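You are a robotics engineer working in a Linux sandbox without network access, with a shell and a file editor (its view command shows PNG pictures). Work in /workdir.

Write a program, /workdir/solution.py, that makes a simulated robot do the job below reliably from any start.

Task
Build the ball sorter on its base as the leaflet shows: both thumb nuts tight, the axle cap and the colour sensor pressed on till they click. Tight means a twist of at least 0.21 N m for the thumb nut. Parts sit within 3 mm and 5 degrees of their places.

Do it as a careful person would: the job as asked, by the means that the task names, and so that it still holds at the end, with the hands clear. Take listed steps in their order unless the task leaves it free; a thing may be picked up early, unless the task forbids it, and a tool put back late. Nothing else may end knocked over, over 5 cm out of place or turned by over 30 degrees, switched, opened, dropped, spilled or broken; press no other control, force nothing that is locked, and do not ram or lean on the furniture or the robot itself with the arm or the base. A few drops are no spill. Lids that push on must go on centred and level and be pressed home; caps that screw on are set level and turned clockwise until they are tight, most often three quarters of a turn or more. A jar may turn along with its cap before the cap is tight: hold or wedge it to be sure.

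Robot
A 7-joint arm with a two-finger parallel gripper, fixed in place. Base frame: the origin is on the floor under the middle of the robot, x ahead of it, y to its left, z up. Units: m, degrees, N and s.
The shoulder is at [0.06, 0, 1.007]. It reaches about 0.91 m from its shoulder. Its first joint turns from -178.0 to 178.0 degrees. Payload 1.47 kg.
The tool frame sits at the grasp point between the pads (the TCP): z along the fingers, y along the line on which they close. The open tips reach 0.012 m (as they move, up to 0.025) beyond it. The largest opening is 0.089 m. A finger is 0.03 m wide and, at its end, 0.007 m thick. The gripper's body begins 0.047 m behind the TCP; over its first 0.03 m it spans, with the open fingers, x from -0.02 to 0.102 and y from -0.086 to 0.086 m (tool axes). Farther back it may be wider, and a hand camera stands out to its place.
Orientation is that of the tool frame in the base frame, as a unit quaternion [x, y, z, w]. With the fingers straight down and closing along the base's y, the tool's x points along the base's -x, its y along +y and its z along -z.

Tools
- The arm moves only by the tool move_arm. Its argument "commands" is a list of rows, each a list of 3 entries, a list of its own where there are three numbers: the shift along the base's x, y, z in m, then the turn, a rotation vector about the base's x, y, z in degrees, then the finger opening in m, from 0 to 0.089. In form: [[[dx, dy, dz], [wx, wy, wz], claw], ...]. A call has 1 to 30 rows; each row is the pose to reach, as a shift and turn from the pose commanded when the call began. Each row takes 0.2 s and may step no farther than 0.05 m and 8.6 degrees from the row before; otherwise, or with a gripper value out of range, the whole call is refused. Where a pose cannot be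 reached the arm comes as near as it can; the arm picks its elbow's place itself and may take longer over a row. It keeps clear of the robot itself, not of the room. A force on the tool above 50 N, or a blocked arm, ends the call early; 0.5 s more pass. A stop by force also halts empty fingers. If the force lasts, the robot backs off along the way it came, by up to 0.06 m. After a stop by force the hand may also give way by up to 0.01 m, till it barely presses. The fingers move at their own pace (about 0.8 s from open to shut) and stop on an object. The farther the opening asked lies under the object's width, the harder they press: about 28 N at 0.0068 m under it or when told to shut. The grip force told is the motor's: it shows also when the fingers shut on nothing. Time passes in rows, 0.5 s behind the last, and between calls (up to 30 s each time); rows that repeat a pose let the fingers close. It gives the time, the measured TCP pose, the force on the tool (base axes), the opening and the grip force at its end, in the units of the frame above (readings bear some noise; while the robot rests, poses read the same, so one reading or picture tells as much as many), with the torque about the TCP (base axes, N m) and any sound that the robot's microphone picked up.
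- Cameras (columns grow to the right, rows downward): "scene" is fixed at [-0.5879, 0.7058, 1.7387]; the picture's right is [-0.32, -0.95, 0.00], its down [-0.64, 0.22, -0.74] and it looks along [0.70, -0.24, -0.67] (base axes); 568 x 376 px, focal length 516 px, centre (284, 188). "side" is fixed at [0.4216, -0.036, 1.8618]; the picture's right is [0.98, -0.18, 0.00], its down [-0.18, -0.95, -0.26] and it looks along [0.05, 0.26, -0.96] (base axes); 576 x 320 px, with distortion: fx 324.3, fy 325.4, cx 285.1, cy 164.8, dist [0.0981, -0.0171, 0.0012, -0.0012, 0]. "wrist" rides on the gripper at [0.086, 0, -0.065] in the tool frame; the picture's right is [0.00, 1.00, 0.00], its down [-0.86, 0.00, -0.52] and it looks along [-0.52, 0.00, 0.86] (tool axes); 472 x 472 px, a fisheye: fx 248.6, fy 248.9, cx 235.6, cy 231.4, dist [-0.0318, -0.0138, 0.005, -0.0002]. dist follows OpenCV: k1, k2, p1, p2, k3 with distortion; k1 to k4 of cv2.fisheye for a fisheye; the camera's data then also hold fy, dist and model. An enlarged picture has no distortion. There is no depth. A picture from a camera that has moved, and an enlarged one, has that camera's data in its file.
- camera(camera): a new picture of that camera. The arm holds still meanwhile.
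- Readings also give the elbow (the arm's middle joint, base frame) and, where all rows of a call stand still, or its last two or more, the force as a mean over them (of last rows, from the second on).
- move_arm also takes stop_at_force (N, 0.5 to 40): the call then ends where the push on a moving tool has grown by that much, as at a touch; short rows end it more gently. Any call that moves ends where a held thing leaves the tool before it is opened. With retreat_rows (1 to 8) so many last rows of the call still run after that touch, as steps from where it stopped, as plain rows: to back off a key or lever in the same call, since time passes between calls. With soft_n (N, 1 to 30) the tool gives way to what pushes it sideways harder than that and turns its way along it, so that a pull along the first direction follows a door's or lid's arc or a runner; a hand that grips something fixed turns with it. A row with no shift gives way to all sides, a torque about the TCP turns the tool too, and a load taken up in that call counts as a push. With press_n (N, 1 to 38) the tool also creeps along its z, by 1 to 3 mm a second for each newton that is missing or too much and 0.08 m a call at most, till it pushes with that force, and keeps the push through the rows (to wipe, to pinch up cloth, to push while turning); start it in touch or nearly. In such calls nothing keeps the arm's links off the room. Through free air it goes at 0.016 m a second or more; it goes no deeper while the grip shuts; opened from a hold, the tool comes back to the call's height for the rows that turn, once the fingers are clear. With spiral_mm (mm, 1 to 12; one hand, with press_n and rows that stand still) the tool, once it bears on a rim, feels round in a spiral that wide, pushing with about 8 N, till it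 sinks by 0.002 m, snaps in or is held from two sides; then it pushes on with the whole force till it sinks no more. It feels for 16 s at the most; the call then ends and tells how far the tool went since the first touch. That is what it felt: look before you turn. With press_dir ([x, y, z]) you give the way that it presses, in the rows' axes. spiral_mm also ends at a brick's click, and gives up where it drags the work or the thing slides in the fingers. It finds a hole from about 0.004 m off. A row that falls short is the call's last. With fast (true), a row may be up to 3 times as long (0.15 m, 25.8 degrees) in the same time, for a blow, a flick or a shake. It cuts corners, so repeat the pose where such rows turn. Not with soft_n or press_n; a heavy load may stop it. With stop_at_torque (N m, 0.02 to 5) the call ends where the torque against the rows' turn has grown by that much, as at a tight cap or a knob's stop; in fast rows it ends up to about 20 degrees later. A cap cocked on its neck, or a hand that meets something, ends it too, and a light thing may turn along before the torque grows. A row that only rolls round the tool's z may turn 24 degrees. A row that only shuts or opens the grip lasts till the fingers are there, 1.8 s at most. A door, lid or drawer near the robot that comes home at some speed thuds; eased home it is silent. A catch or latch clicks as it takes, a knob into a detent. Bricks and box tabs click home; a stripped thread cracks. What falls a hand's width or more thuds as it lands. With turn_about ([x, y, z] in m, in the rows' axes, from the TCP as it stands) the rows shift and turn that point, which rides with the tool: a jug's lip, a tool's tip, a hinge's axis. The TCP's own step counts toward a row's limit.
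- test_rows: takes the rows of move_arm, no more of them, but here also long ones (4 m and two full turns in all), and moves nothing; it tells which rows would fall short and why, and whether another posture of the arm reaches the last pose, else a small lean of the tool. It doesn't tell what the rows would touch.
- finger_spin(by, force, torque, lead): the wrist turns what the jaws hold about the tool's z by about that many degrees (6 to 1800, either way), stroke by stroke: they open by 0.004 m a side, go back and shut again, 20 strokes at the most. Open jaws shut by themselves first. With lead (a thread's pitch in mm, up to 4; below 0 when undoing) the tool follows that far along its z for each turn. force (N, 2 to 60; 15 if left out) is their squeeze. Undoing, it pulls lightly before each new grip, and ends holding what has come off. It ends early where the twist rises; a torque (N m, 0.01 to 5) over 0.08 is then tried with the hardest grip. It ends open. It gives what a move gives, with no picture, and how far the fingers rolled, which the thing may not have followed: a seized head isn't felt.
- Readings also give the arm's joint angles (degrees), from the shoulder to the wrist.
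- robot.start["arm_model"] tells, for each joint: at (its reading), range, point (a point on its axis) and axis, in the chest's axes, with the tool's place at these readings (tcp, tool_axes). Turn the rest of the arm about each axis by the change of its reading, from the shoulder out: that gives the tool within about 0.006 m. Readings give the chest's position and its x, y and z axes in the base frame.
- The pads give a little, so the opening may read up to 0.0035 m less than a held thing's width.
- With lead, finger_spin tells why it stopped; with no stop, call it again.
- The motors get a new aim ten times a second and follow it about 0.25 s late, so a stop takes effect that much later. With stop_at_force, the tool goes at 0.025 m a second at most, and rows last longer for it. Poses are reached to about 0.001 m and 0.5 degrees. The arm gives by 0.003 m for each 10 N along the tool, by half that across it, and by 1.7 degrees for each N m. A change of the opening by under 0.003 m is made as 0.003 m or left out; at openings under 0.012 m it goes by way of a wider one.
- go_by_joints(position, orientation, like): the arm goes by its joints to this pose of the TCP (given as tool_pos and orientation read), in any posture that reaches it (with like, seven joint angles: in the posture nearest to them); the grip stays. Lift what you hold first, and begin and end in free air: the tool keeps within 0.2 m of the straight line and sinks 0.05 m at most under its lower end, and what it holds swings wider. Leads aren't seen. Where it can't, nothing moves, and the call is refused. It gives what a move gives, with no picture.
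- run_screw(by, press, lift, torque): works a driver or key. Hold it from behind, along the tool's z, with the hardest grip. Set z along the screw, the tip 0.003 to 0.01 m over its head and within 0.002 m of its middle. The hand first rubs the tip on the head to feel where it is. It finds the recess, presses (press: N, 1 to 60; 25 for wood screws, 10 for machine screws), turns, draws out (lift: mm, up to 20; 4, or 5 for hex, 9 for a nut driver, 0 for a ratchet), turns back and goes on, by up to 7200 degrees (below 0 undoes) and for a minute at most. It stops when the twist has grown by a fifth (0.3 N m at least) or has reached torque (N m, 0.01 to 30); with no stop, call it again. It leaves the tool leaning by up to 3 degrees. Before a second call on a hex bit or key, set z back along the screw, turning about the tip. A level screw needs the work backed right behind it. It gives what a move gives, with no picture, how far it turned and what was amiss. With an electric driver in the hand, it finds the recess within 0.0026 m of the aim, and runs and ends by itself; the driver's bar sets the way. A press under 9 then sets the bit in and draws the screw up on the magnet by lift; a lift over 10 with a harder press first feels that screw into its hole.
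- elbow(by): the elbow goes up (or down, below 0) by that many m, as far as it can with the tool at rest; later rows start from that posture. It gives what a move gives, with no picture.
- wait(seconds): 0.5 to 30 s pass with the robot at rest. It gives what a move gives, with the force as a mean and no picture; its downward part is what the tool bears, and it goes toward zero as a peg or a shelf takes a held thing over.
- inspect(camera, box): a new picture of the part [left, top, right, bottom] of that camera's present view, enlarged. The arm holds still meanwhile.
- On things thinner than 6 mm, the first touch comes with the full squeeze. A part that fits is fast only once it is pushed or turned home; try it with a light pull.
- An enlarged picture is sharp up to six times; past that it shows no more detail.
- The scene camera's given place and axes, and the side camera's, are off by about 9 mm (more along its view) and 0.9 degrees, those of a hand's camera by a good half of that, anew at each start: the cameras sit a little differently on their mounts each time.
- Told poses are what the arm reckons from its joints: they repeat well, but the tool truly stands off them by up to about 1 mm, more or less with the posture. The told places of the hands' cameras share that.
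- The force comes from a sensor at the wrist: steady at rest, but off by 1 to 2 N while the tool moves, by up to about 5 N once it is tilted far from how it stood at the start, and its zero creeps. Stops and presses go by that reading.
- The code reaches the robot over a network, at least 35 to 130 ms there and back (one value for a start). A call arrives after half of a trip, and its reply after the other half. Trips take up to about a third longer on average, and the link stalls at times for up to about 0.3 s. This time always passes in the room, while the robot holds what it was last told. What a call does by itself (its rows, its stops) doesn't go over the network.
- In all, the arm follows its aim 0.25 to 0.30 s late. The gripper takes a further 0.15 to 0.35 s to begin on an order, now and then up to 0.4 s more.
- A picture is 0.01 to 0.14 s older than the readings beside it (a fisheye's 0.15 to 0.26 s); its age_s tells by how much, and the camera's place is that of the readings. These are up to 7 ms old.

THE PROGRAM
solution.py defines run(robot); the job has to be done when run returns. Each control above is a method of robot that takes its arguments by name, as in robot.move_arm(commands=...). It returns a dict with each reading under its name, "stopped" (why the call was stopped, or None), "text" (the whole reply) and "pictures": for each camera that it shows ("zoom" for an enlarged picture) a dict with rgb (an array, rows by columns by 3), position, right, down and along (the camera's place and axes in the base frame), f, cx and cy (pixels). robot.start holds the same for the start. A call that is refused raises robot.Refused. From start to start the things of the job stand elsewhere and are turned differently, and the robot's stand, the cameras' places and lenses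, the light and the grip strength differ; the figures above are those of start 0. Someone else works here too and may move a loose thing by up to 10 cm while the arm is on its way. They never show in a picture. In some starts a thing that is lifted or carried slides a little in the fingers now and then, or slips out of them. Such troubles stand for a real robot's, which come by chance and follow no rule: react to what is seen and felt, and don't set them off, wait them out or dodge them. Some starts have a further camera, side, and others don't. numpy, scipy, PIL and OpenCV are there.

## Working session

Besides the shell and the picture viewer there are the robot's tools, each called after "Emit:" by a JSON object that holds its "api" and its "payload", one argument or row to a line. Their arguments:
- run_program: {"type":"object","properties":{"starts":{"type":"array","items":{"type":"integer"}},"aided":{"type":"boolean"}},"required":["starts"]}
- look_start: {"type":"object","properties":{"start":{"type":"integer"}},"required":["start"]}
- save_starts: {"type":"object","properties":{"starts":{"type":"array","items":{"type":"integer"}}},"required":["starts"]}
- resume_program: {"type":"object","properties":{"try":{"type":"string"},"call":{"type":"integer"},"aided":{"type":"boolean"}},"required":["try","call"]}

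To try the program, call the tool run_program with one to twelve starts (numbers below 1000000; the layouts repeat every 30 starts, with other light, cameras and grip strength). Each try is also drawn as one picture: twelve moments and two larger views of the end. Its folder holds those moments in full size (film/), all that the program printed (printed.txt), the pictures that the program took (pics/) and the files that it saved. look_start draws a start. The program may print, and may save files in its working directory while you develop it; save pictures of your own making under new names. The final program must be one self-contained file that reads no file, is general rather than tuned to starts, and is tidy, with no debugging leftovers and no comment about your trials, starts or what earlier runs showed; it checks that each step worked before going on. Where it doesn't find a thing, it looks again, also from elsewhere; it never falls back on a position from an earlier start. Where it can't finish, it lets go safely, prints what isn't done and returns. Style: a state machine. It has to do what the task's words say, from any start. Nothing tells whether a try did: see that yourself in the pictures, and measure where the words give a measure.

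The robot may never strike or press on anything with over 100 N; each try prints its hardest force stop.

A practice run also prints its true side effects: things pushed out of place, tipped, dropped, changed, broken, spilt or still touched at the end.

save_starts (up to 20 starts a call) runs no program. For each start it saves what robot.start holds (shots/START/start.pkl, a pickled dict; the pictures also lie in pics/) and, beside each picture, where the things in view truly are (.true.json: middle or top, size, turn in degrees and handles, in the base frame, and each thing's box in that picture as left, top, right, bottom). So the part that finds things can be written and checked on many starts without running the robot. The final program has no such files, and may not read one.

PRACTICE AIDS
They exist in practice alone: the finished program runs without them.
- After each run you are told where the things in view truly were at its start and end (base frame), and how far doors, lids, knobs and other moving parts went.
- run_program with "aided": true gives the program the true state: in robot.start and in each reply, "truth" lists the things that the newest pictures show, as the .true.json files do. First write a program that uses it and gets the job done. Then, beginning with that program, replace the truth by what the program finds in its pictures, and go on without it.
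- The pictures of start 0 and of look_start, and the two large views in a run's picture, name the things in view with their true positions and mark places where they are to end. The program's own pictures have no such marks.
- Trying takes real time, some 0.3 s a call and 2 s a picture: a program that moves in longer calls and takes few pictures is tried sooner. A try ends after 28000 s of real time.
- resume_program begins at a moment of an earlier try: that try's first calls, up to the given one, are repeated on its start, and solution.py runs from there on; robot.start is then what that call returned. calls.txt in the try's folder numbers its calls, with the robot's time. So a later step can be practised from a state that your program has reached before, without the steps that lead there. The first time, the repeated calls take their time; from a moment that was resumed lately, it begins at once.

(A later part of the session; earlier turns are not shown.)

```bash
cd /workdir && cat dev/arm.py dev/sight.py
```

```text
from functools import cache
from geo import *

SHOULDER = np.array([0.06, 0.0, 1.007])
WRIST_LIMIT = 165.0
WIDE = 0.089


def wrap(angle, period=360.0):
    return (angle + period / 2) % period - period / 2


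def heading(v):
    return float(np.degrees(np.arctan2(v[1], v[0])))


def bearing(point):
    return heading(np.asarray(point)[:2] - SHOULDER[:2])


def radius(point):
    return float(np.linalg.norm(np.asarray(point)[:2] - SHOULDER[:2]))


def polar(r, angle, z):
    return np.array([SHOULDER[0] + r * np.cos(np.radians(angle)), SHOULDER[1] + r * np.sin(np.radians(angle)), z])


def angle_of(T):
    return float(np.degrees(Rotation.from_matrix(T[:3, :3]).magnitude()))


def raised(T, dz):
    return pose((0, 0, dz)) @ T


def hand_pose(point, yaw, pitch=0.0):
    """The tool pointing down with its x axis heading along yaw, then leaned that way by pitch."""
    return pose(point, yaw) @ pose(turn=(180, 0, 0)) @ pose(turn=(0, pitch, 0))


def tip_length(opening):
    """How far the fingertips reach beyond the TCP; they swing forward as they close."""
    return np.sqrt(0.055 ** 2 - (opening / 2 - 0.009) ** 2) - 0.030


def wrist_turn(T):
    """How far the tool is rolled from the posture with its camera facing away from the shoulder."""
    local = T[:3, :3].T @ (T[:3, 3] - SHOULDER)
    return heading(local)


def stretch(T):
    """The distance from the shoulder to the wrist centre."""
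    local = T[:3, :3].T @ (T[:3, 3] - SHOULDER)
    return float(np.hypot(np.hypot(local[0], local[1]) - 0.076, local[2] - 0.247))


def reachable(T):
    return 0.16 < stretch(T) < 0.638 and abs(wrist_turn(T)) < WRIST_LIMIT


def hand_boxes(opening):
    """The gripper, its camera and the wrist as boxes (low corner, high corner; mm) in the tool frame."""
    w, t = opening / 2 / MM, tip_length(opening) / MM
    finger = [((-16, w, t - 41), (16, w + 7, t)), ((-9, w + 6, t - 41), (9, w + 14, t - 8)),
              ((-15, w + 2, -52), (15, w + 19, t - 40)), ((-8, w + 15, -90), (8, w + 43, t - 58))]
    mirrored = [((lo[0], -hi[1], lo[2]), (hi[0], -lo[1], hi[2])) for lo, hi in finger]
    body = [((-25, -54, -85), (25, 54, -48)), ((-31, -54, -115), (31, 54, -85)), ((-46, -54, -280), (46, 54, -115)),
            ((72, -16, -104), (112, 16, -60)), ((35, -7, -135), (85, 7, -88)), ((-62, -36, -128), (-34, 36, -82))]
    return np.array(finger + mirrored + body, float)


def box_shape(low, high):
    return block(*(high - low)[:2], low[2], high[2]).at(*(high + low)[:2] / 2)


def hand_triangles(T, opening):
    """What of the gripper can stand in its camera's view."""
    return np.vstack([box_shape(low - (1.5, 1.5, 0), high + 1.5).triangles(T) for low, high in hand_boxes(opening)[:9]])


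@cache
def hand_cloud(opening):
    boxes = hand_boxes(opening)
    return np.vstack([box_shape(*box).cloud(0.003) for box in boxes[:8]]
                     + [box_shape(low - 3, high + 3).cloud(0.008) for low, high in boxes[8:]])


def sweep(A, B, pull_in=0.0):
    """Poses from A to B, one row apart, swinging round the shoulder and never through the wrist's end stop."""
    def describe(T):
        axis = np.cross((0, 0, -1), T[:3, 2])
        lean = unit(axis) * np.degrees(np.arctan2(np.linalg.norm(axis), -T[2, 2]))
        angle = bearing(T[:3, 3])
        roll = wrap(heading(pose(turn=-lean)[:3, :3] @ T[:3, 0]) - angle - wrist_turn(T)) + wrist_turn(T)
        return np.r_[radius(T[:3, 3]), angle, T[2, 3], roll, pose(yaw=-angle)[:3, :3] @ lean]

    def build(v):
        return pose(polar(*v[:3]), v[1]) @ pose(turn=v[4:]) @ hand_pose((0, 0, 0), v[3])

    a, b = describe(A), describe(B)
    d = b - a
    length = np.linalg.norm([abs(d[0]) + np.pi * pull_in, d[2], max(a[0], b[0]) * np.radians(d[1])])
    turn = np.hypot(d[1] + d[3], np.linalg.norm(d[4:]) + np.radians(abs(d[1])) * np.linalg.norm(a[4:]))
    n = int(max(length / 0.035, turn / 6.5)) + 1
    return [build(a + d * t - np.eye(7)[0] * pull_in * np.sin(np.pi * t)) for t in np.arange(1, n + 1) / n]


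def blend(A, B, share):
    turn = Rotation.from_matrix(B[:3, :3] @ A[:3, :3].T).as_rotvec(degrees=True)
    return pose(A[:3, 3] + share * (B - A)[:3, 3], turn=share * turn) @ pose(-A[:3, 3]) @ A


def straight(A, B, step, turn=5.0):
    n = int(max(np.linalg.norm((B - A)[:3, 3]) / step, angle_of(inverse(A) @ B) / turn)) + 1
    return [blend(A, B, k / n) for k in range(1, n + 1)]


class Arm:
    """Moves by absolute poses. `aim` is the pose last commanded, drawn a little toward the pose read."""

    def __init__(self, robot):
        self.robot = robot
        self.note(robot.start)
        self.claw = min(self.opening, WIDE)

    def note(self, reply):
        self.reply = reply
        self.pose = self.aim = pose(reply["tool_pos"])
        self.pose[:3, :3] = Rotation.from_quat(reply["orientation"]).as_matrix()
        self.opening = reply["gripper_width"]
        return reply["stopped"]

    def follow(self, poses, **options):
        """Runs through the poses; returns why it stopped early, or None."""
        poses = [T for A, B in zip([self.aim] + poses, poses) for T in straight(A, B, 0.045, 8.0)]
        while poses:
            chunk, poses = poses[:30], poses[30:]
            if poses:
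                chunk, poses = chunk[:-1] + chunk[-2:-1], chunk[-1:] + poses
            rows = [[(T - self.aim)[:3, 3].tolist(),
                     Rotation.from_matrix(T[:3, :3] @ self.aim[:3, :3].T).as_rotvec(degrees=True).tolist(), self.claw]
                    for T in chunk]
            stopped = self.note(self.robot.move_arm(commands=rows, **options))
            if stopped:
                return stopped
            if np.linalg.norm((chunk[-1] - self.pose)[:3, 3]) < 0.003 and "press_n" not in options:
                self.aim = blend(chunk[-1], self.pose, 0.25)
        return None

    def line(self, T, step=0.02, **options):
        return self.follow(straight(self.aim, T, step) + [T], **options)

    def grip(self, opening):
        self.claw = float(np.clip(opening, 0, WIDE))
        return self.follow([self.aim] * 2)

    def unwind(self):
        """Rises into free air and takes the plain posture, elbow up and wrist in mid range."""
        angle = bearing(self.pose[:3, 3])
        high = self.pose.copy()
        high[:3, 3] = polar(0.42, angle, 1.12)
        self.line(high, 0.035)
        goal = hand_pose(high[:3, 3], angle)
        try:
            self.note(self.robot.go_by_joints(position=goal[:3, 3].tolist(),
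                                              orientation=Rotation.from_matrix(goal[:3, :3]).as_quat().tolist(),
                                              like=[angle, -10, 0, 105, 0, 85, 0]))
        except self.robot.Refused:
            self.follow(sweep(self.pose, goal))
from geo import *
from arm import *

BINS = 8


def edge_maps(picture, shrink):
    """For each of eight directions, how clearly the picture has an edge that way near each pixel."""
    if shrink not in picture.maps:
        tone = cv2.resize(picture.tone, None, fx=1 / shrink, fy=1 / shrink, interpolation=cv2.INTER_AREA)
        grey = tone.mean(2, keepdims=True)
        tone = np.dstack([grey, tone - grey])
        gx, gy = cv2.Sobel(tone, -1, 1, 0) / 4, cv2.Sobel(tone, -1, 0, 1) / 4
        xx, xy, yy = (gx * gx).sum(2), (gx * gy).sum(2), (gy * gy).sum(2)
        power, direction = xx + yy, 0.5 * np.arctan2(2 * xy, xx - yy)
        maps = []
        for k in range(BINS):
            response = power / (power + 0.06 ** 2) * np.cos(direction - k * np.pi / BINS) ** 8
            maps.append(cv2.GaussianBlur(cv2.dilate(response.astype(np.float32), np.ones((3, 3))), (0, 0), 0.8))
        picture.maps[shrink] = np.array(maps) - 0.5 * cv2.blur(np.mean(maps, axis=0), (9, 9))
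    return picture.maps[shrink]


def search(picture, shape, guesses, span, grain=0.001, plane=(0, 0, 1)):
    """Slides the outline of each guessed pose up to `span` within a plane; returns (score, pose), best first."""
    middle = (shape.points.min(0) + shape.points.max(0)) / 2
    eye = picture.camera[:3, 3]
    pixel = np.linalg.norm(apply(guesses[0], middle) - eye) / picture.f
    shrink = int(np.clip(round(grain / pixel), 1, 6))
    reach = int(span / pixel / shrink) + 1
    maps = np.pad(edge_maps(picture, shrink), ((0, 0), (reach, reach), (reach, reach)))
    spacing = 2.0 * shrink if span < 0.005 else max(2.0 * shrink, np.ptp(shape.points, axis=0).max() / pixel / 28)
    found = []
    for T in guesses:
        _, _, uv, normal = picture.outline(shape, T, spacing)
        if len(uv) < 12:
            continue
        bins = np.round(np.arctan2(normal[:, 1], normal[:, 0]) / np.pi * BINS).astype(int) % BINS
        total = np.zeros((2 * reach + 1,) * 2, np.float32)
        for (u, v), k in zip(((uv + 0.5) // shrink).astype(int).clip(0, picture.size // shrink - 1), bins):
            total += maps[k, v:v + 2 * reach + 1, u:u + 2 * reach + 1]
        row, column = np.unravel_index(total.argmax(), total.shape)
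        centre = apply(T, middle)
        ray = picture.rays(picture.project(centre) + shrink * np.array([column - reach, row - reach]))
        shift = eye + ray * ((centre - eye) @ plane) / (ray @ plane) - centre
        found.append((total.max() / (len(uv) + 4), pose(shift) @ T))
    return sorted(found, key=lambda item: -item[0])


def small_move(x):
    """The pose for a shift in mm and a turn in degrees."""
    return pose(x[:3] * MM, turn=x[3:6])


def align(pictures, shape, placement, spread, reaches, first=None):
    """Fits a shape's edges to the pictures' edges.

    placement(x) gives the shape's pose and the cameras' poses for parameters x, expected within `spread` of zero.
    """
    spread = np.maximum(np.asarray(spread, float), 1e-4)
    x = np.zeros(len(spread)) if first is None else first
    for reach in reaches:
        T, cameras = placement(x)
        samples = []
        for picture, camera in zip(pictures, cameras):
            picture.camera = camera
            edge, t, uv, normal = picture.outline(shape, T, 4)
            offset, weight = picture.match(uv, normal, reach)
            ends = shape.points[shape.edges[edge]]
            samples.append((ends[:, 0] + (ends[:, 1] - ends[:, 0]) * t[:, None], normal,
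                            np.sum(uv * normal, axis=1) + offset, weight))

        def misses(y):
            body, eyes = placement(y)
            return np.concatenate([np.sum(p.pixels(apply(inverse(eye) @ body, points)) * normal, axis=1) - goal
                                   for p, eye, (points, normal, goal, _) in zip(pictures, eyes, samples)])

        miss = misses(x)
        jacobian = np.stack([(misses(x + 0.01 * e) - miss) / 0.01 if s > 1e-3 else 0 * miss
                             for e, s in zip(np.eye(len(x)), spread)], axis=1)
        trust, step = np.concatenate([s[3] for s in samples]), np.zeros(len(x))
        for scale in (1.0, 0.6, 0.4, 0.3, 0.25, 0.25):
            weight = 0.3 * trust / (1 + ((miss + jacobian @ step) / (reach * scale)) ** 2) ** 2
            step = -np.linalg.solve(jacobian.T @ (jacobian * weight[:, None]) + np.diag(spread ** -2),
                                    jacobian.T @ (weight * miss) + x / spread ** 2)
        x = x + step
    for picture, camera in zip(pictures, placement(x)[1]):
        picture.camera = camera
    return x


def refine(pictures, shape, T, spread, reaches=(8, 5, 3, 3, 2), frame=None):
    """Improves a pose; `spread` is its doubt in mm and degrees along the axes of `frame`."""
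    frame = pose(T[:3, 3]) if frame is None else frame
    cameras, local = [p.camera for p in pictures], inverse(frame) @ T
    x = align(pictures, shape, lambda y: (frame @ small_move(y) @ local, cameras), spread, reaches)
    return frame @ small_move(x) @ local


def support(picture, shape, T):
    """The share of a shape's visible outline that the picture bears out."""
    _, _, uv, normal = picture.outline(shape, T, 3)
    offset, weight = picture.match(uv, normal, 2)
    return float(np.sum(weight * np.exp(-(offset / 1.5) ** 2)) / (len(uv) + 10))


class Eye:
    """The hand camera."""

    def __init__(self, robot, arm):
        self.robot, self.arm = robot, arm
        if "wrist" not in robot.start["pictures"]: return  #D
        self.lens = robot.start["pictures"]["wrist"]
        self.mounts = [inverse(arm.pose) @ Picture(self.lens).told]
        self.correction = np.eye(4)

    @property
    def told_mount(self):
        mount = np.median(self.mounts, axis=0)
        mount[:3, :3] = Rotation.from_matrix(np.array(self.mounts)[:, :3, :3]).mean().as_matrix()
        return mount

    @property
    def mount(self):
        return self.told_mount @ self.correction

    def stand(self, point, distance, yaw, pitch=0.0):
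        """The tool pose from which the point lies on the camera's axis."""
        T = hand_pose((0, 0, 0), yaw, pitch)
        return pose(point - apply(T @ self.mount, (0, 0, distance))) @ T

    def vantage(self, point, distance, turn=0.0):
        """A tool pose within easy reach from which the camera looks at the point, as steeply as it can."""
        plumb = np.degrees(np.arctan2(-self.mount[0, 2], self.mount[2, 2]))
        poses = [self.stand(point, distance, bearing(point) + turn, plumb + lean)
                 for lean in sorted(range(-50, 36, 5), key=abs)]
        easy = [T for T in poses if stretch(T) < 0.62 and radius(apply(T, (0, 0, -0.247))) > 0.2]
        return easy[0] if easy else min(poses, key=stretch)

    def look(self, point, half):
        """An enlarged picture that spans `half` to either side of the point."""
        local = apply(inverse(self.arm.pose @ self.mount), point)
        depth = max(local[2], 0.03)
        corners = (local[:2] + half * np.array([(-1, -1), (-1, 1), (1, -1), (1, 1)])) / depth
        lens = self.lens
        matrix = np.array([[lens["f"], 0, lens["cx"]], [0, lens["fy"], lens["cy"]], [0, 0, 1.0]])
        uv = cv2.fisheye.distortPoints(corners[None], matrix, np.asarray(lens["dist"], float))[0]
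        size = np.array(lens["rgb"].shape[1::-1])
        box = np.r_[np.clip(uv.min(0), 0, size - 40), np.clip(uv.max(0), 40, size)]
        picture = Picture(self.robot.inspect(camera="wrist", box=box.round().astype(int).tolist())["pictures"]["zoom"])
        if len(self.mounts) < 30:
            self.mounts.append(inverse(self.arm.pose) @ picture.told)
        picture.camera = picture.told @ self.correction
        picture.tool = picture.told @ inverse(self.told_mount)
        picture.blockers = [hand_triangles(picture.tool, self.arm.opening)]
        return picture

    def calibrate(self, pictures, shape, T, height_doubt):
        """Finds how the camera really sits, and the pose of the shape that all pictures show."""
        def placement(x):
            correction = self.correction @ small_move(x[6:12])
            return (T @ small_move(x[:6]),
                    [pose(x[12 + 3 * k:15 + 3 * k] * MM) @ p.told @ correction for k, p in enumerate(pictures)])

        def misses(scaled):
            body, cameras = placement(scaled * spread)
            return np.concatenate([scaled] + [(p.pixels(apply(inverse(camera) @ body, marks)) - uv).ravel()
                                              for p, camera, uv in zip(pictures, cameras, seen)])

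        marks, seen = shape.points[:8], []
        for p in pictures:
            p.camera = p.told @ self.correction
            alone = refine([p], shape, search(p, shape, [T], 0.035, 0.0015)[0][1], (5, 5, 10, 1, 1, 2))
            seen.append(p.project(apply(alone, marks)))
        spread = np.r_[10, 10, height_doubt, 0, 0, 5, 6, 6, 6, 1, 1, 1, np.full(3 * len(pictures), 0.3)]
        first = least_squares(misses, np.zeros(len(spread)), loss="soft_l1").x * spread
        x = align(pictures, shape, placement, spread, (4, 3, 3, 2), first)
        T = placement(x)[0]
        self.correction = self.correction @ small_move(x[6:12])
        return T
```

```bash
cd /workdir && cat dev/find.py dev/room.py
```

```text
from sight import *
from kit import *

HUES = {"yellow": (9, 60), "orange": (-13, 9), "red": (-60, -13), "green": (80, 135), "teal": (135, 168), "blue": (168, 240)}
FOUND = 0.25


def tint(rgb):
    """Warmth, greenness and brightness; the first two hardly change with light and shade."""
    red, green, blue = np.moveaxis(np.log(rgb + np.float32(8)), -1, 0)
    return np.stack([red - blue, green - (red + blue) / 2, (red + green + blue) / 3], axis=-1)


class Palette:
    """Sorts pixels by colour, with the bare base as grey and the table round it as the background."""

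    def __init__(self, pictures, base):
        grid = np.mgrid[-0.2:0.2:0.004, -0.2:0.12:0.004].reshape(2, -1).T
        beyond = np.max(np.abs(grid - (0, -0.042)) - (0.128, 0.112), axis=1)
        colours, places = [], []
        for p in pictures:
            uv = p.project(apply(base, np.c_[grid, np.where(beyond < 0, 0, -BASE_HEIGHT)])).round().astype(int)
            inside = ((uv >= 0) & (uv < p.size)).all(1)
            colours.append(p.rgb[uv[inside, 1], uv[inside, 0]])
            places.append(beyond[inside])
        colours, places = np.vstack(colours), np.concatenate(places)
        self.grey = np.median(tint(colours[(places < -0.008) & (colours.max(1) < 235)]), axis=0)
        self.table = np.median(tint(colours[places > 0.012]), axis=0)

    def masks(self, picture):
        if "colours" not in picture.maps:
            shade = tint(cv2.GaussianBlur(picture.rgb.astype(np.float32), (0, 0), 1.0))
            warm, green = np.moveaxis(shade[..., :2] - self.grey[:2], -1, 0)
            vivid, hue = np.hypot(warm, green) > 0.3, wrap(np.degrees(np.arctan2(green, warm)) - 90) + 90
            table = np.linalg.norm(shade[..., :2] - self.table[:2], axis=-1) < 0.085
            light = shade[..., 2] - (np.median(shade[table, 2]) if table.any() else self.table[2])
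            masks = {name: vivid & (hue >= low) & (hue < high) for name, (low, high) in HUES.items()}
            plain = ~vivid & ~table
            masks.update(table=table, grey=plain, white=plain & (light > 0),
                         black=(plain & (light < 0.25)) | (~vivid & (light < -0.8)), mixed=plain | masks["yellow"])
            picture.maps["colours"] = masks
        return picture.maps["colours"]


def silhouette(picture, triangles):
    mask = np.zeros(picture.rgb.shape[:2], np.uint8)
    local = apply(inverse(picture.camera), triangles)
    front = np.sum(np.cross(local[:, 1] - local[:, 0], local[:, 2] - local[:, 0]) * local[:, 0], axis=1) < 0
    for corners in picture.pixels(local[front & (local[..., 2].min(1) > 0.005)]).clip(-9000, 9000):
        cv2.fillConvexPoly(mask, (corners * 16).astype(np.int32), 1, shift=4)
    return mask.view(bool)


def grown(mask, pixels):
    side = 2 * max(int(round(pixels)), 1) + 1
    return cv2.dilate(mask.view(np.uint8), np.ones((side, side), np.uint8)).view(bool)


def pixel_size(picture, point):
    return max(apply(inverse(picture.camera), point)[2], 0.03) / picture.f


def screened(picture):
    """The pixels taken up by the hand and by other known things that stand in the way."""
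    if picture.maps.get("blockers") is not picture.blockers:
        picture.maps.update(blockers=picture.blockers, screened=silhouette(picture, np.vstack(picture.blockers)))
    return picture.maps["screened"]


def rate(picture, palette, kind, T, scenery):
    """How well a picture bears out a part at T (0 to 1); None where too little of it is in view."""
    uv = picture.project(apply(T, kind.shape.points))
    if np.mean(((uv > 2) & (uv < picture.size - 3)).all(1)) < (0.5 if kind is DECK else 0.9):
        return None
    triangles = kind.rough.triangles(T)
    upward = unit(np.cross(triangles[:, 1] - triangles[:, 0], triangles[:, 2] - triangles[:, 0]))[:, 2] > 0.3
    body, top = silhouette(picture, triangles), silhouette(picture, triangles[upward])
    if not top.any() or screened(picture)[body].mean() > 0.25:
        return None
    pixel = pixel_size(picture, T[:3, 3])
    mask = palette.masks(picture)[kind.colour]
    around = grown(body, 0.006 / pixel) & ~grown(body, 0.002 / pixel) & ~screened(picture) & ~scenery
    fill, spill = mask[top & ~screened(picture)].mean(), mask[around].sum() / (around.sum() + 1)
    return support(picture, detail(picture, kind, T), T) * fill * (1 - spill) ** 2


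def blobs(picture, mask, table, kind, z):
    """Spots where a patch of about the part's size stands out in the mask, with bare table near."""
    pixel = pixel_size(picture, picture.on_plane(picture.size / 2, z))
    half = np.sqrt(kind.size[0] * kind.size[1]) / 2 / pixel
    shrink = max(half / 4, 1.0)
    small = cv2.resize(np.dstack([mask, table]).astype(np.float32), None, fx=1 / shrink, fy=1 / shrink,
                       interpolation=cv2.INTER_AREA)
    inner, outer = (cv2.GaussianBlur(small, (0, 0), k * half / shrink, borderType=cv2.BORDER_CONSTANT) for k in (0.7, 1.6))
    response = (inner - outer)[..., 0]
    peaks = np.argwhere((response > 0.2) & (response >= cv2.dilate(response, np.ones((7, 7)))) & (outer[..., 1] > 0.15))
    return [picture.on_plane((peak[::-1] + 0.5) * shrink - 0.5, z) for peak in peaks]


def fit_near(picture, kind, point, rest):
    """The best fits of a part that lies in the resting pose `rest` with its middle near the point."""
    length = kind.size.max()
    period = 360 if rest[2, 2] ** 2 < 0.99 else 0 if kind.round else kind.period
    guesses = []
    for yaw in np.arange(0, period or 1, np.clip(0.55 / length, 4, 15)):
        T = pose(yaw=yaw) @ rest
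        guesses.append(pose(np.r_[(point - apply(T, kind.middle))[:2], 0]) @ T)
    found = search(picture, kind.rough, guesses, 0.01 + 0.25 * length, 0.0007 + length / 130)
    return [refit([picture], kind, T) for score, T in found[:3] if score > max(0.25, 0.85 * found[0][0])]


def detail(picture, kind, T):
    """The part's shape as finely as the picture can show it."""
    return kind.shape if pixel_size(picture, T[:3, 3]) < 0.0005 else kind.rough


def polish(pictures, kind, T, doubt, frame, reaches=(4, 3, 2)):
    """Refines a part's pose; a gear is first turned to match its teeth."""
    sharpest = min(pictures, key=lambda picture: pixel_size(picture, T[:3, 3]))
    shape = detail(sharpest, kind, T)
    if shape is not kind.rough:
        turned = [T @ pose(yaw=kind.period * k / 5) for k in range(-2, 3)]
        T = search(sharpest, shape, turned, 0.0015, 0.0003, frame[:3, 2])[0][1]
    return refine(pictures, shape, T, doubt, reaches, frame)


def refit(pictures, kind, T):
    """Improves the pose of a loose part; only the deck plate can lie aslant."""
    doubt = (4, 4, 6, 4, 4, 4) if kind is DECK else (3, 3, 0, 0, 0, 6 if kind.period or T[2, 2] ** 2 < 0.99 else 0)
    return polish(pictures, kind, T, doubt, pose(apply(T, kind.middle)))


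def nudge(picture, kind, T, span=0.004):
    """Finds a part that should lie within `span` of T."""
    return refit([picture], kind, search(picture, kind.rough, [T], span, 0.0005)[0][1])
from find import *

STAND_HEIGHT = 0.014


class Relief:
    """The height of everything on the table, on a grid of 1 mm; each thing counts as `margin` wider than it is."""
    SIZE = 1700

    def __init__(self, centre, floor, clouds):
        self.origin = centre[:2] - self.SIZE / 2 * MM
        self.heights = {0: np.full(self.SIZE ** 2, floor, np.float32)}
        for cloud in clouds:
            np.maximum.at(self.heights[0], self.cells(cloud), cloud[:, 2].astype(np.float32))

    def cells(self, points):
        return ((points[:, :2] - self.origin) / MM).astype(int).clip(0, self.SIZE - 1) @ (self.SIZE, 1)

    def gap(self, points, margin):
        """How far the points could sink before any of them comes within `margin` mm of the side of a thing, or on top."""
        if margin not in self.heights:
            reach = cv2.getStructuringElement(cv2.MORPH_ELLIPSE if margin > 1 else cv2.MORPH_RECT, (2 * margin + 1,) * 2)
            self.heights[margin] = cv2.dilate(self.heights[0].reshape(self.SIZE, -1), reach).ravel()
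        return float(np.min(points[:, 2] - self.heights[margin][self.cells(points)]))


@dataclass(eq=False)
class Sighting:
    kind: Kind
    pose: np.ndarray
    score: float = 0.0

    @property
    def middle(self):
        return apply(self.pose, self.kind.middle)

    def overlaps(self, other):
        return np.linalg.norm((self.middle - other.middle)[:2]) < 0.35 * (self.kind.size[:2].min() + other.kind.size[:2].min())


class Room:
    """What is known of the table: the base with the parts fitted so far, the leaflet and the loose parts.

    A spot is a place where something lies; it lists the parts that this may be, the likeliest first.
    """

    def __init__(self, base, palette):
        self.base, self.palette = base, palette
        self.table = base[2, 3] - BASE_HEIGHT
        self.leaflet = None
        self.fitted = {}
        self.spots = []
        self.stand = np.zeros((0, 3))

    def wanted(self):
        return [step.kind for step in STEPS if step not in self.fitted]

    def place(self, step):
        carrier = next((T for other, T in self.fitted.items() if other.kind is step.carrier), np.eye(4))
        place = carrier @ step.place
        if step.kind is SMALL_GEAR:
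            large = next(T for other, T in self.fitted.items() if other.kind is LARGE_GEAR)
            tooth = wrap(heading(large[:, 0]) - 90, LARGE_GEAR.period) / LARGE_GEAR.period
            place = pose(place[:3, 3], (0.5 - tooth) * SMALL_GEAR.period - 90)
        return self.base @ place

    def assembly(self):
        return sum((step.kind.rough.moved(T) for step, T in self.fitted.items()), BASE)

    def fixtures(self):
        leaflet = [] if self.leaflet is None else [(LEAFLET, self.leaflet)]
        return [(BASE, self.base)] + leaflet + [(step.kind.rough, self.base @ T) for step, T in self.fitted.items()]

    def relief(self, without=None, plus=()):
        sightings = [s for spot in self.spots if without not in spot for s in spot if s.score > 0.8 * spot[0].score]
        things = self.fixtures() + [(s.kind.shape, s.pose) for s in sightings + list(plus)]
        return Relief(self.base[:3, 3], self.table, [apply(T, shape.cloud()) for shape, T in things] + [self.stand])

    def scenery(self, picture):
        return grown(silhouette(picture, np.vstack([shape.triangles(T) for shape, T in self.fixtures()])), 2)

    def observe(self, pictures):
        """Brings the spots that the pictures show up to date."""
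        scenery = [self.scenery(p) for p in pictures]

        def rated(kind, T):
            scores = [rate(p, self.palette, kind, T, known) for p, known in zip(pictures, scenery)]
            views = [p for p, score in zip(pictures, scores) if score is not None]
            if len(views) > 1:
                T = refit(views, kind, T)
                scores = [rate(p, self.palette, kind, T, known) for p, known in zip(pictures, scenery)]
            scores = [score for score in scores if score is not None]
            return Sighting(kind, T, np.mean(scores) if scores else None)

        kinds, unseen, sightings = dict.fromkeys(self.wanted()), [], []
        for spot in self.spots:
            again = [rated(s.kind, s.pose) for s in spot]
            if again[0].score is None:
                unseen.append(spot)
            else:
                sightings += again
        for picture, known in zip(pictures, scenery):
            masks, free = self.palette.masks(picture), ~known & ~grown(screened(picture), 3)
            for kind in kinds:
                for rest in self.rests(kind):
                    for point in blobs(picture, masks[kind.colour] & free, masks["table"], kind, rest[2, 3] + 0.7 * kind.size[2]):
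                        sightings += [rated(kind, T) for T in fit_near(picture, kind, point, rest)
                                      if (rate(picture, self.palette, kind, T, known) or 0) > FOUND / 2]
        fresh = []
        for s in sorted((s for s in sightings if (s.score or 0) > FOUND * 0.7), key=lambda s: -s.score):
            spot = next((spot for spot in fresh if spot[0].overlaps(s)), None)
            if spot is None:
                fresh.append([s])
            elif all(other.kind is not s.kind for other in spot) and s.score > 0.6 * spot[0].score:
                spot.append(s)
        self.spots = fresh + [spot for spot in unseen if not any(spot[0].overlaps(new[0]) for new in fresh)]

    def rests(self, kind):
        return [pose((0, 0, self.table + (STAND_HEIGHT / 2 if kind is DECK else 0)))]

    def loose(self):
        """The sightings that best account for all parts not yet fitted."""
        kinds = self.wanted()
        table = [[next((s for s in spot if s.kind is kind and s.score > FOUND), None) for spot in self.spots] for kind in kinds]
        scores = np.array([[s.score if s else 0 for s in row] for row in table]).reshape(len(kinds), -1)
        return [table[i][j] for i, j in zip(*linear_sum_assignment(-scores)) if table[i][j]]

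    def forget(self, sighting):
        self.spots = [spot for spot in self.spots if sighting not in spot]

    def trace_stand(self, pictures):
        """Notes the wooden bars that the deck plate lies on."""
        parts = [s.kind.rough.triangles(s.pose) for spot in self.spots for s in spot]
        for picture in pictures:
            known = self.scenery(picture) | grown(silhouette(picture, np.vstack(parts + picture.blockers)), 4)
            wood = cv2.erode((self.palette.masks(picture)["orange"] & ~known).view(np.uint8), np.ones((3, 3), np.uint8))
            self.stand = np.vstack([self.stand, picture.on_plane(np.argwhere(wood)[:, ::-1], self.table + STAND_HEIGHT)])
```

```bash
cd /workdir && cat dev/plan.py dev/job.py dev/dbg.py dev/build.py dev/ed.py dev/show.py
```

```text
from itertools import product
from room import *

PICK_PLAY, RELEASE_PLAY = 0.010, 0.007
TIP_GAP = 0.001


@dataclass
class Grasp:
    """`tool` is the pose to close the fingers in, `held` the part's pose in the tool frame after that."""
    tool: np.ndarray
    held: np.ndarray
    width: float
    cost: float


def hand_cost(T, opening, tight, others):
    """What speaks against lowering the open hand to T; None if it can't be done."""
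    if not (reachable(T) and reachable(raised(T, 0.04))):
        return None
    hand = apply(T, hand_cloud(round(opening, 3)))
    if tight.gap(hand, 1) < TIP_GAP * 0.9:
        return None
    crowding = sum(cost for margin, cost in ((3, 3.0), (6, 1.0), (12, 0.3)) if others.gap(hand, margin) < 0)
    return crowding + (wrist_turn(T) / 150) ** 2 + max(stretch(T) - 0.61, 0) * 30


def placings(kind, place, held, width, relief):
    """The poses that the part may take at its place, as (cost, pose), best first."""
    options = []
    for yaw in np.arange(0, 360, kind.period * round(15 / kind.period) if kind.toothed else kind.period or 15):
        goal = place @ pose(yaw=yaw)
        cost = hand_cost(goal @ inverse(held), width + RELEASE_PLAY, relief, relief)
        if cost is not None:
            options.append((cost, goal))
    return sorted(options, key=lambda option: option[0])


def grip_pose(grip, yaw, pitch, lift):
    """The tool's pose in the part's frame, with the pads' lowest corner `lift` mm above the foot of the grip."""
    lean = np.sin(np.radians(pitch))
    tips = apply(pose((grip.x, 0, 0), yaw), (12 * lean, 0, grip.low + lift + 15 * abs(lean))) * MM
    return hand_pose(tips, yaw, pitch) @ pose((0, 0, -tip_length(grip.width * MM)))


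def grasps(part, place, tight, others):
    """The ways to take a part so that it can also go to its place (if given), best first."""
    kind, options, place_costs = part.kind, [], {}
    for number, grip in enumerate(kind.grips):
        width = grip.width * MM
        yaws = range(0, 360, 15) if grip.across is None else (grip.across - 90, grip.across + 90)
        rolls = (0,) if grip.across is None or kind is DECK else (0, -5, 5, -10, 10, -15, 15)
        for yaw, pitch, roll in product(yaws, (0, 8, -8, 16, -16, 24, -24, 32, 40), rolls):
            for lift in range(0, int((grip.high - grip.low) / 2) + 1, 2):
                local = grip_pose(grip, yaw, pitch, lift)
                tips = pose((0, 0, tip_length(width) - 0.008))
                tool = part.pose @ local @ tips @ pose(turn=(roll, 0, 0)) @ inverse(tips)
                cost = hand_cost(tool, width + PICK_PLAY, tight, others)
                if cost is None:
                    continue
                key = (number, 0 if kind.round else yaw, pitch, lift)
                if place is not None and key not in place_costs:
                    ends = placings(kind, place, inverse(local), width, others)
                    place_costs[key] = ends[0][0] if ends else None
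                if place_costs.get(key, 0) is not None:
                    cost += place_costs.get(key, 0) + grip.cost + abs(pitch) / 8 + abs(roll) / 2 + lift / 4
                    options.append(Grasp(tool, inverse(local), width, cost))
                    break
    return sorted(options, key=lambda grasp: grasp.cost)


def route(A, B, cloud, relief):
    """A low path from straight above A to straight above B that keeps the cloud (tool frame) clear of everything."""
    options = []
    for pull_in in (0, 0.05, 0.1, 0.16, 0.24):
        path = [A] + sweep(A, B, pull_in)
        heights = np.array([T[2, 3] for T in path])
        needed = heights.copy()
        for k in range(len(path) - 1):
            for T in [path[k]] + straight(path[k], path[k + 1], 0.012):
                low = T[2, 3] + 0.012 - relief.gap(apply(T, cloud), 12)
                needed[k:k + 2] = np.maximum(needed[k:k + 2], low)
        k = np.arange(len(path))
        heights = np.max(needed - 0.02 * np.maximum(np.abs(k - k[:, None]) - 1, 0), axis=1)
        path = [raised(T, z - T[2, 3]) for T, z in zip(path, heights)]
        strain = max(max(stretch(T) - 0.635, 0.17 - radius(apply(T, (0, 0, -0.247))), 0) for T in path)
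        options.append((heights.max() + 0.6 * pull_in + 20 * strain, path))
        if not strain and heights.max() < max(A[2, 3], B[2, 3]) + 0.1:
            break
    return min(options, key=lambda option: option[0])[1]
from plan import *
import pickle, time  #D

TABLE_HEIGHT = 0.74
NUT_TORQUE = 0.3
TRIES_PER_STEP = 8


class GiveUp(Exception):
    pass


class Job:
    """The state machine: each state is a method that returns the next state."""

    def __init__(self, robot):
        self.robot = robot
        self.arm = Arm(robot)
        self.eye = Eye(robot, self.arm)
        self.room = None
        self.step, self.tries = None, 0
        self.part = self.grasp = self.held = None

    def run(self):
        state = self.find_base
        state = resume(self) or state  #D
        while state:
            state = state()

    # Moving and looking

    def go(self, T):
        """Travels over everything to T."""
        arm = self.arm
        cloud = hand_cloud(round(max(arm.opening, arm.claw), 3))
        if self.held is not None:
            cloud = np.vstack([cloud, apply(self.held, self.step.kind.rough.cloud(0.004))])
        path = sweep(arm.aim, T) if self.room is None else route(arm.aim, T, cloud, self.room.relief())
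        legs = [straight(arm.aim, path[0], 0.025)] if path[0][2, 3] > arm.pose[2, 3] + 0.002 and self.room else []
        legs += [path + path[-1:]] + ([straight(path[-1], T, 0.02) + [T]] if path[-1][2, 3] > T[2, 3] + 0.001 else [])
        for leg in legs:
            stopped = arm.follow(leg)
            if stopped:
                log(self, 'go stopped', stopped)  #D
                return stopped
        return None

    def lower(self, T, force, step=0.0015):
        """Feels its way to T; tells whether it met something on the way."""
        return self.arm.line(T, step, stop_at_force=force)

    def view(self, point, distance, half, turn=0.0):
        self.go(self.eye.vantage(point, distance, turn))
        return self.eye.look(point, half)

    def sight_base(self, picture):
        """Corrects the base's pose by a picture taken close to it."""
        room = self.room
        before = room.base  #D
        room.base = refine([picture], room.assembly(), room.base, (1, 1, 1, 0, 0, 0.2), (6, 4, 3, 2))
        log(self, 'base', delta(before, room.base), 'sup %.2f' % support(picture, room.assembly(), room.base))  #D

    # States

    def find_base(self):
        self.arm.unwind()
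        scene = Picture(self.robot.start["pictures"]["scene"])
        ahead = bearing(scene.on_plane(scene.centre, TABLE_HEIGHT))
        for offset in (0, 30, -30, 60, -60, 90, -90):
            point = polar(0.55, ahead + offset, TABLE_HEIGHT + BASE_HEIGHT)
            picture = self.view(point, 0.55, 0.36)
            score, base = search(picture, BASE, [pose(point, yaw) for yaw in range(0, 360, 4)], 0.25, 0.0028)[0]
            base = refine([picture], BASE, base, (20, 20, 5, 0, 0, 5))
            if score > 0.55 and support(picture, BASE, base) > 0.5:
                self.calibrate(base)
                return self.survey
        raise GiveUp("the base was not found")

    def calibrate(self, base):
        """Learns the camera's seat from five views of the base, and the base's height from a light touch."""
        arm, eye = self.arm, self.eye
        middle, pictures = apply(base, (0, -0.04, 0)), []
        for turn, pitch, distance in ((-130, -20, 0.36), (-60, 20, 0.33), (0, 0, 0.30), (60, -15, 0.33), (130, 20, 0.36)):
            self.go(eye.stand(middle, distance, bearing(middle) + turn, pitch))
            pictures.append(eye.look(middle, 0.14))
        base = eye.calibrate(pictures, BASE, base, 10)
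        seen = base[2, 3]  #D
        tips = tip_length(0)
        bare = hand_pose(apply(base, (0, -0.125, tips)), heading(-base[:3, 1]) + 90)
        self.go(raised(bare, 0.16))
        arm.grip(0)
        arm.line(raised(bare, 0.006))
        if self.lower(raised(bare, -0.006), 3, 0.0007):
            base[2, 3] = arm.pose[2, 3] - tips
        log(self, 'touch %.4f seen %.4f' % (base[2, 3], seen), arm.reply['wrist_force'], arm.reply['stopped'])  #D
        arm.line(raised(bare, 0.16))
        arm.grip(WIDE)
        base = eye.calibrate(pictures, BASE, base, 0.5)
        log(self, 'cal', base[:3, 3].round(4), (eye.correction[:3, 3] * 1000).round(1), [round(support(p, BASE, base), 2) for p in pictures])  #D
        self.room = Room(base, Palette(pictures, base))

    def survey(self):
        room = self.room
        point = apply(room.base, (0, 0.17, 0))
        picture = self.view(point, 0.55, 0.36)
        guesses = [room.base @ pose((x, 0.22, -BASE_HEIGHT), yaw) for x in (-0.1, 0, 0.1) for yaw in range(-12, 13, 2)]
        room.leaflet = refine([picture], LEAFLET, search(picture, LEAFLET, guesses, 0.08, 0.002)[0][1], (10, 10, 0, 0, 0, 2))
        across = np.linspace(0.46, -0.46, 5)
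        pictures = [self.view(apply(room.base, (x, y, -BASE_HEIGHT)), 0.44, 0.21)
                    for y, row in ((0.13, across), (-0.13, across[::-1])) for x in row]
        room.observe(pictures)
        room.trace_stand(pictures)
        log(self, 'survey', len(room.loose()), len(room.spots), 'min %.2f' % min(s.score for s in room.loose()))  #D
        return self.next_step

    def next_step(self):
        checkpoint(self)  #D
        self.step = next((step for step in STEPS if step not in self.room.fitted), None)
        self.tries = 0
        return self.locate if self.step else self.finish

    def candidates(self):
        return sorted((s for s in self.room.loose() if s.kind is self.step.kind), key=lambda s: radius(s.middle))

    def locate(self):
        """Looks closely at the part from two sides."""
        self.tries += 1
        if self.tries > TRIES_PER_STEP:
            raise GiveUp("it would not go in")
        room, kind = self.room, self.step.kind
        if not self.candidates():
            raise GiveUp("not found")
        point = self.candidates()[0].middle
        half = max(0.07, 0.65 * kind.size.max())
        self.arm.claw = WIDE
        pictures = [self.view(point, 0.30, max(half, 0.14))]
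        slanted = [self.eye.stand(point, 0.16 + half, bearing(point) + turn, pitch)
                   for turn, pitch in ((0, 0), (0, 8), (70, 10), (-70, 10), (0, 60), (0, 70))]
        self.go(next((T for T in slanted if reachable(T)), slanted[-1]))
        pictures.append(self.eye.look(point, half))
        room.observe(pictures)
        near = [s for s in self.candidates() if np.linalg.norm(s.middle - point) < 0.03]
        keep(self, 'locate', pictures, [(s.kind.shape, s.pose) for s in room.loose()])  #D
        if not near:
            log(self, 'not there')  #D
            return self.locate
        self.part = near[0]
        log(self, 'at', self.part.middle.round(4), 'yaw %.1f' % heading(self.part.pose[:, 0]), [(s.kind.name, round(float(s.score), 2)) for spot in room.spots if self.part in spot for s in spot])  #D
        return self.pick

    def pick(self):
        arm, room, part = self.arm, self.room, self.part
        others = room.relief(part)
        options = grasps(part, room.place(self.step), room.relief(part, [part]), others)
        if not options:
            raise GiveUp("no grasp")
        grasp = self.grasp = options[0]
        arm.claw = grasp.width + PICK_PLAY
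        tips = apply(grasp.tool, (0, 0, tip_length(grasp.width)))[2]
        top = apply(part.pose, part.kind.shape.points)[:, 2].max()
        above = raised(grasp.tool, top - tips + 0.02)
        self.go(above)
        picture = self.eye.look(part.middle, max(0.07, 0.6 * part.kind.size.max()))
        seen = nudge(picture, part.kind, part.pose)
        keep(self, 'pregrasp', [picture], [(part.kind.shape, seen)])  #D
        log(self, 'grasp cost %.1f lean %.0f' % (grasp.cost, np.degrees(np.arccos(min(1, -grasp.tool[2, 2])))), 'pre', delta(part.pose, seen), 'sup %.2f' % support(picture, part.kind.shape, seen))  #D
        if support(picture, part.kind.shape, seen) < 0.2:
            return self.locate
        tool = (pose((seen - part.pose)[:3, 3]) if part.kind.round else seen @ inverse(part.pose)) @ grasp.tool
        if arm.follow(straight(raised(tool, top - tips + 0.015), tool, 0.004) + [tool], stop_at_force=6):
            log(self, 'blocked', arm.reply['stopped'], delta(tool, arm.pose))  #D
            arm.line(above)
            return self.locate
        arm.grip(0)
        log(self, 'width %.4f' % arm.opening, delta(tool, arm.pose))  #D
        if abs(arm.opening - grasp.width) > 0.003:
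            arm.grip(grasp.width + PICK_PLAY)
            arm.line(above)
            return self.locate
        self.held = pose((inverse(arm.pose) @ tool)[:3, 3] * (1, 0, 1)) @ grasp.held @ pose(yaw=heading((inverse(part.pose) @ seen)[:, 0]) * part.kind.toothed)
        room.forget(part)
        return self.carry

    def carry(self):
        arm, room, kind = self.arm, self.room, self.step.kind
        relief = room.relief()
        options = placings(kind, room.place(self.step), self.held, self.grasp.width, relief)
        if not options:
            raise GiveUp("no placing")
        self.goal = inverse(room.base) @ options[0][1]
        self.entry = max(-relief.gap(apply(options[0][1], kind.shape.cloud()), 2), 0)
        arm.line(raised(arm.aim, 0.02), 0.01)
        self.go(raised(options[0][1] @ inverse(self.held), self.entry + 0.012))
        return self.insert

    def sight_held(self, picture):
        """Measures how the part sits in the fingers."""
        kind = self.step.kind
        pads = picture.tool @ pose((0, 0, tip_length(self.arm.opening) - 0.008))
        T = search(picture, kind.rough, [picture.tool @ self.held], 0.003, 0.0005, pads[:3, 2])[0][1]
        T = polish([picture], kind, T, (1, 0.5, 0.15, 0.2, 1, 0.5), pads)
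        keep(self, 'held', [picture], [(kind.shape, T)])  #D
        log(self, 'held', delta(pads, T @ inverse(picture.tool @ self.held) @ pads), 'sup %.2f' % support(picture, kind.shape, T))  #D
        self.held = inverse(picture.tool) @ T

    def insert(self):
        arm, room, kind = self.arm, self.room, self.step.kind
        picture = self.eye.look(apply(arm.pose @ self.held, kind.middle), max(0.075, 0.6 * kind.size.max()))
        self.sight_held(picture)
        picture.blockers = picture.blockers + [kind.rough.triangles(picture.tool @ self.held)]
        self.sight_base(picture)
        keep(self, 'hover', [picture], [(room.assembly(), room.base)])  #D
        seat = room.base @ self.goal @ inverse(self.held)
        arm.line(raised(seat, self.entry + 0.006))
        depths = np.r_[np.arange(self.entry + 0.004, max(self.entry - 0.006, 0.005), -0.0015),
                       np.arange(self.entry - 0.006, 0.005, -0.004), np.arange(0.005, -0.006, -0.0012)]
        stopped = arm.follow([raised(seat, d) for d in depths], stop_at_force=12)
        log(self, 'insert entry %.1f' % (self.entry * 1000), 'left %.1f' % ((arm.pose[2, 3] - seat[2, 3]) * 1000), delta(seat, arm.pose), 'F', arm.reply['wrist_force'], (stopped or '')[:60], sound(arm.reply))  #D
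        if self.step.finish == "click":
            arm.follow([arm.aim] * 10, press_n=30, press_dir=[0, 0, -1])
            log(self, 'press left %.1f' % ((arm.pose[2, 3] - seat[2, 3]) * 1000), arm.reply['text'])  #D
        elif self.step.finish == "screw":
            for _ in range(3):  #D
                arm.note(self.robot.finger_spin(by=1800, force=15, torque=NUT_TORQUE, lead=1.25))
                log(self, 'spin left %.1f' % ((arm.pose[2, 3] - seat[2, 3]) * 1000), arm.reply['text'])  #D
                if arm.reply['stopped']: break  #D
        elif arm.pose[2, 3] - seat[2, 3] > 0.003:
            arm.follow([arm.aim] * 10, press_n=12, spiral_mm=3, press_dir=[0, 0, -1])
            log(self, 'spiral left %.1f' % ((arm.pose[2, 3] - seat[2, 3]) * 1000), delta(seat, arm.pose), arm.reply['text'][:300])  #D
        arm.grip(self.grasp.width + RELEASE_PLAY)
        self.held = None
        arm.line(raised(arm.aim, kind.size[2] + 0.03))
        return self.verify

    def verify(self):
        room, kind = self.room, self.step.kind
        picture = self.eye.look(apply(room.base @ self.goal, kind.middle), max(0.09, 0.6 * kind.size.max()))
        hand = picture.blockers
        picture.blockers = hand + [kind.rough.triangles(room.base @ self.goal)]
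        self.sight_base(picture)
        picture.blockers = hand + [room.assembly().triangles(room.base)]
        T = search(picture, kind.rough, [room.base @ self.goal], 0.003, 0.0005)[0][1]
        T = polish([picture], kind, T, (1, 1, 0, 0, 0, 2 if kind.period else 0), pose(T[:3, 3]))
        keep(self, 'verify', [picture], [(kind.shape, T)])  #D
        log(self, 'verify', delta(room.base @ self.goal, T), 'sup %.2f' % support(picture, kind.shape, T))  #D
        room.fitted[self.step] = inverse(room.base) @ T
        return self.next_step

    def finish(self):
        self.view(apply(self.room.base, (0, -0.04, 0.05)), 0.35, 0.15)
        return None


def run(robot):
    job = Job(robot)
    try:
        job.run()
    except GiveUp as reason:
        print("Not done:", job.step.kind.name, reason)
import pickle, time, base64, zlib, re, os
RESUME = None
_n = [0]
def log(job, *a):
    line = '%5.0f %s: ' % (job.arm.reply['time'], job.step.kind.name if job.step else '') + ' '.join(str(x) for x in a)
    open('log.txt', 'a').write(line + '\n')
def sound(r):
    return [l for l in r['text'].split('\n') if re.search('sound|click|thud|crack|micro', l, re.I)]
def delta(A, B):
    D = inverse(A) @ B
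    return '(%.1f %.1f %.1f | %.1f %.1f %.1f)' % (*(D[:3, 3] * 1000), *Rotation.from_matrix(D[:3, :3]).as_rotvec(degrees=True))
def keep(job, tag, pictures, items):
    os.makedirs('dbg', exist_ok=True)
    for p in pictures:
        name = 'dbg/%03d_%s_%s' % (_n[0], job.step.kind.name.replace(' ', '') if job.step else '', tag); _n[0] += 1
        im = (255 * (p.rgb / 255.) ** 0.7).astype(np.uint8)
        for shape, T in items:
            for u in p.outline(shape, T, 4)[2]: im[int(round(u[1])), int(round(u[0])):int(round(u[0])) + 2] = (255, 0, 255)
        cv2.imwrite(name + '.jpg', im[..., ::-1], [1, 92])
        d = {a: v for a, v in p.__dict__.items() if a not in ('tone', 'maps')}
        pickle.dump(dict(pic=d, poses=[T for _, T in items], held=job.held, opening=job.arm.opening, base=job.room.base if job.room else None), open(name + '.pkl', 'wb'))
def checkpoint(job):
    r = job.room; kinds = [s.kind for s in STEPS]
    S = dict(time=job.arm.reply['time'], base=r.base, table=r.table, leaflet=r.leaflet, stand=r.stand[::4].astype('f4'), pal=r.palette.__dict__, fitted={STEPS.index(s): T for s, T in r.fitted.items()},
             spots=[[(kinds.index(s.kind), s.pose, s.score) for s in spot] for spot in r.spots], corr=job.eye.correction, mounts=job.eye.mounts, lens={k: v for k, v in job.eye.lens.items() if k != 'rgb'})
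    pickle.dump(S, open('state%02d.pkl' % len(r.fitted), 'wb'))
def resume(job):
    if not RESUME: return None
    S = pickle.loads(zlib.decompress(base64.b64decode(RESUME))); pal = Palette.__new__(Palette); pal.__dict__.update(S['pal'])
    r = job.room = Room(S['base'], pal); r.table = S['table']; r.leaflet = S['leaflet']; r.stand = S['stand']; r.fitted = {STEPS[i]: T for i, T in S['fitted'].items()}
    r.spots = [[Sighting(STEPS[i].kind, T, sc) for i, T, sc in spot] for spot in S['spots']]
    job.eye.correction = S['corr']; job.eye.mounts = S['mounts']; job.eye.lens = dict(S['lens'], rgb=np.zeros((472, 472, 3)))
    return job.next_step
"""build.py [final] [resume RUN STEP]"""
import sys,re,base64,zlib,pickle
final='final' in sys.argv
mods=['geo','kit','arm','sight','find','room','plan','job']+([] if final else ['dbg'])
out=[]; imports=set()
for m in mods:
    s=open(f'/workdir/dev/{m}.py').read()
    if final: s=''.join(l for l in s.splitlines(True) if not l.rstrip().endswith('#D'))
    s=re.sub(r'^from (geo|kit|arm|sight|room|job|plan|find) import \*\n','',s,flags=re.M)
    if m!='dbg':
        imports|=set(re.findall(r'^(?:from \S+ )?import [^#\n]*$',s,flags=re.M)); s=re.sub(r'^(?:from \S+ )?import [^#\n]*\n','',s,flags=re.M)
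    out.append(s.strip('\n'))
std=sorted(i for i in imports if re.match(r'from (dataclasses|functools|itertools)',i)); third=sorted(imports-set(std),key=lambda i:(i.startswith('from'),i))
text=open('/workdir/dev/head.txt').read()+'\n'.join(std)+'\n\n'+'\n'.join(third)+'\n\n'+'\n\n\n'.join(out)+'\n'
if 'resume' in sys.argv:
    run,step=sys.argv[sys.argv.index('resume')+1:][:2]; raw=open(f'/workdir/runs/{run}/state{int(step):02d}.pkl','rb').read()
    text=text.replace('RESUME = None','RESUME = %r'%base64.b64encode(zlib.compress(raw)).decode())
    t=pickle.loads(raw)['time']; print('time',t); L=open(f'/workdir/runs/{run}/calls.txt').read().split('\n')
    print([l[:60] for l in L if any(abs(float(x)-t)<0.35 for x in re.findall(r'(\d+\.\d+) s',l)[:1])])
open('/workdir/solution.py','w').write(text)
def sub(f,*pairs):
    s=open(f'/workdir/dev/{f}.py').read()
    for a,b in zip(pairs[::2],pairs[1::2]):
        assert a in s,(f,a); s=s.replace(a,b)
    open(f'/workdir/dev/{f}.py','w').write(s)
def between(f,a,b,new):
    s=open(f'/workdir/dev/{f}.py').read(); i=s.index(a); j=s.index(b,i+1) if b else len(s)
    open(f'/workdir/dev/{f}.py','w').write(s[:i]+new+s[j:])
import sys,glob,cv2,os
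sys.path.insert(0,'/workdir/dev')
from mont import montage
run=sys.argv[1]; fs=[]
for pat in sys.argv[2].split(','): fs+=sorted(glob.glob(f'/workdir/runs/{run}/dbg/*{pat}*.jpg'))
fs=fs[:int(sys.argv[5]) if len(sys.argv)>5 else 12]
montage([cv2.imread(f)[...,::-1] for f in fs],int(sys.argv[3]) if len(sys.argv)>3 else 4,'/workdir/tmp/a.png',float(sys.argv[4]) if len(sys.argv)>4 else 0.7,[os.path.basename(f)[:-4] for f in fs],gain=False)
```

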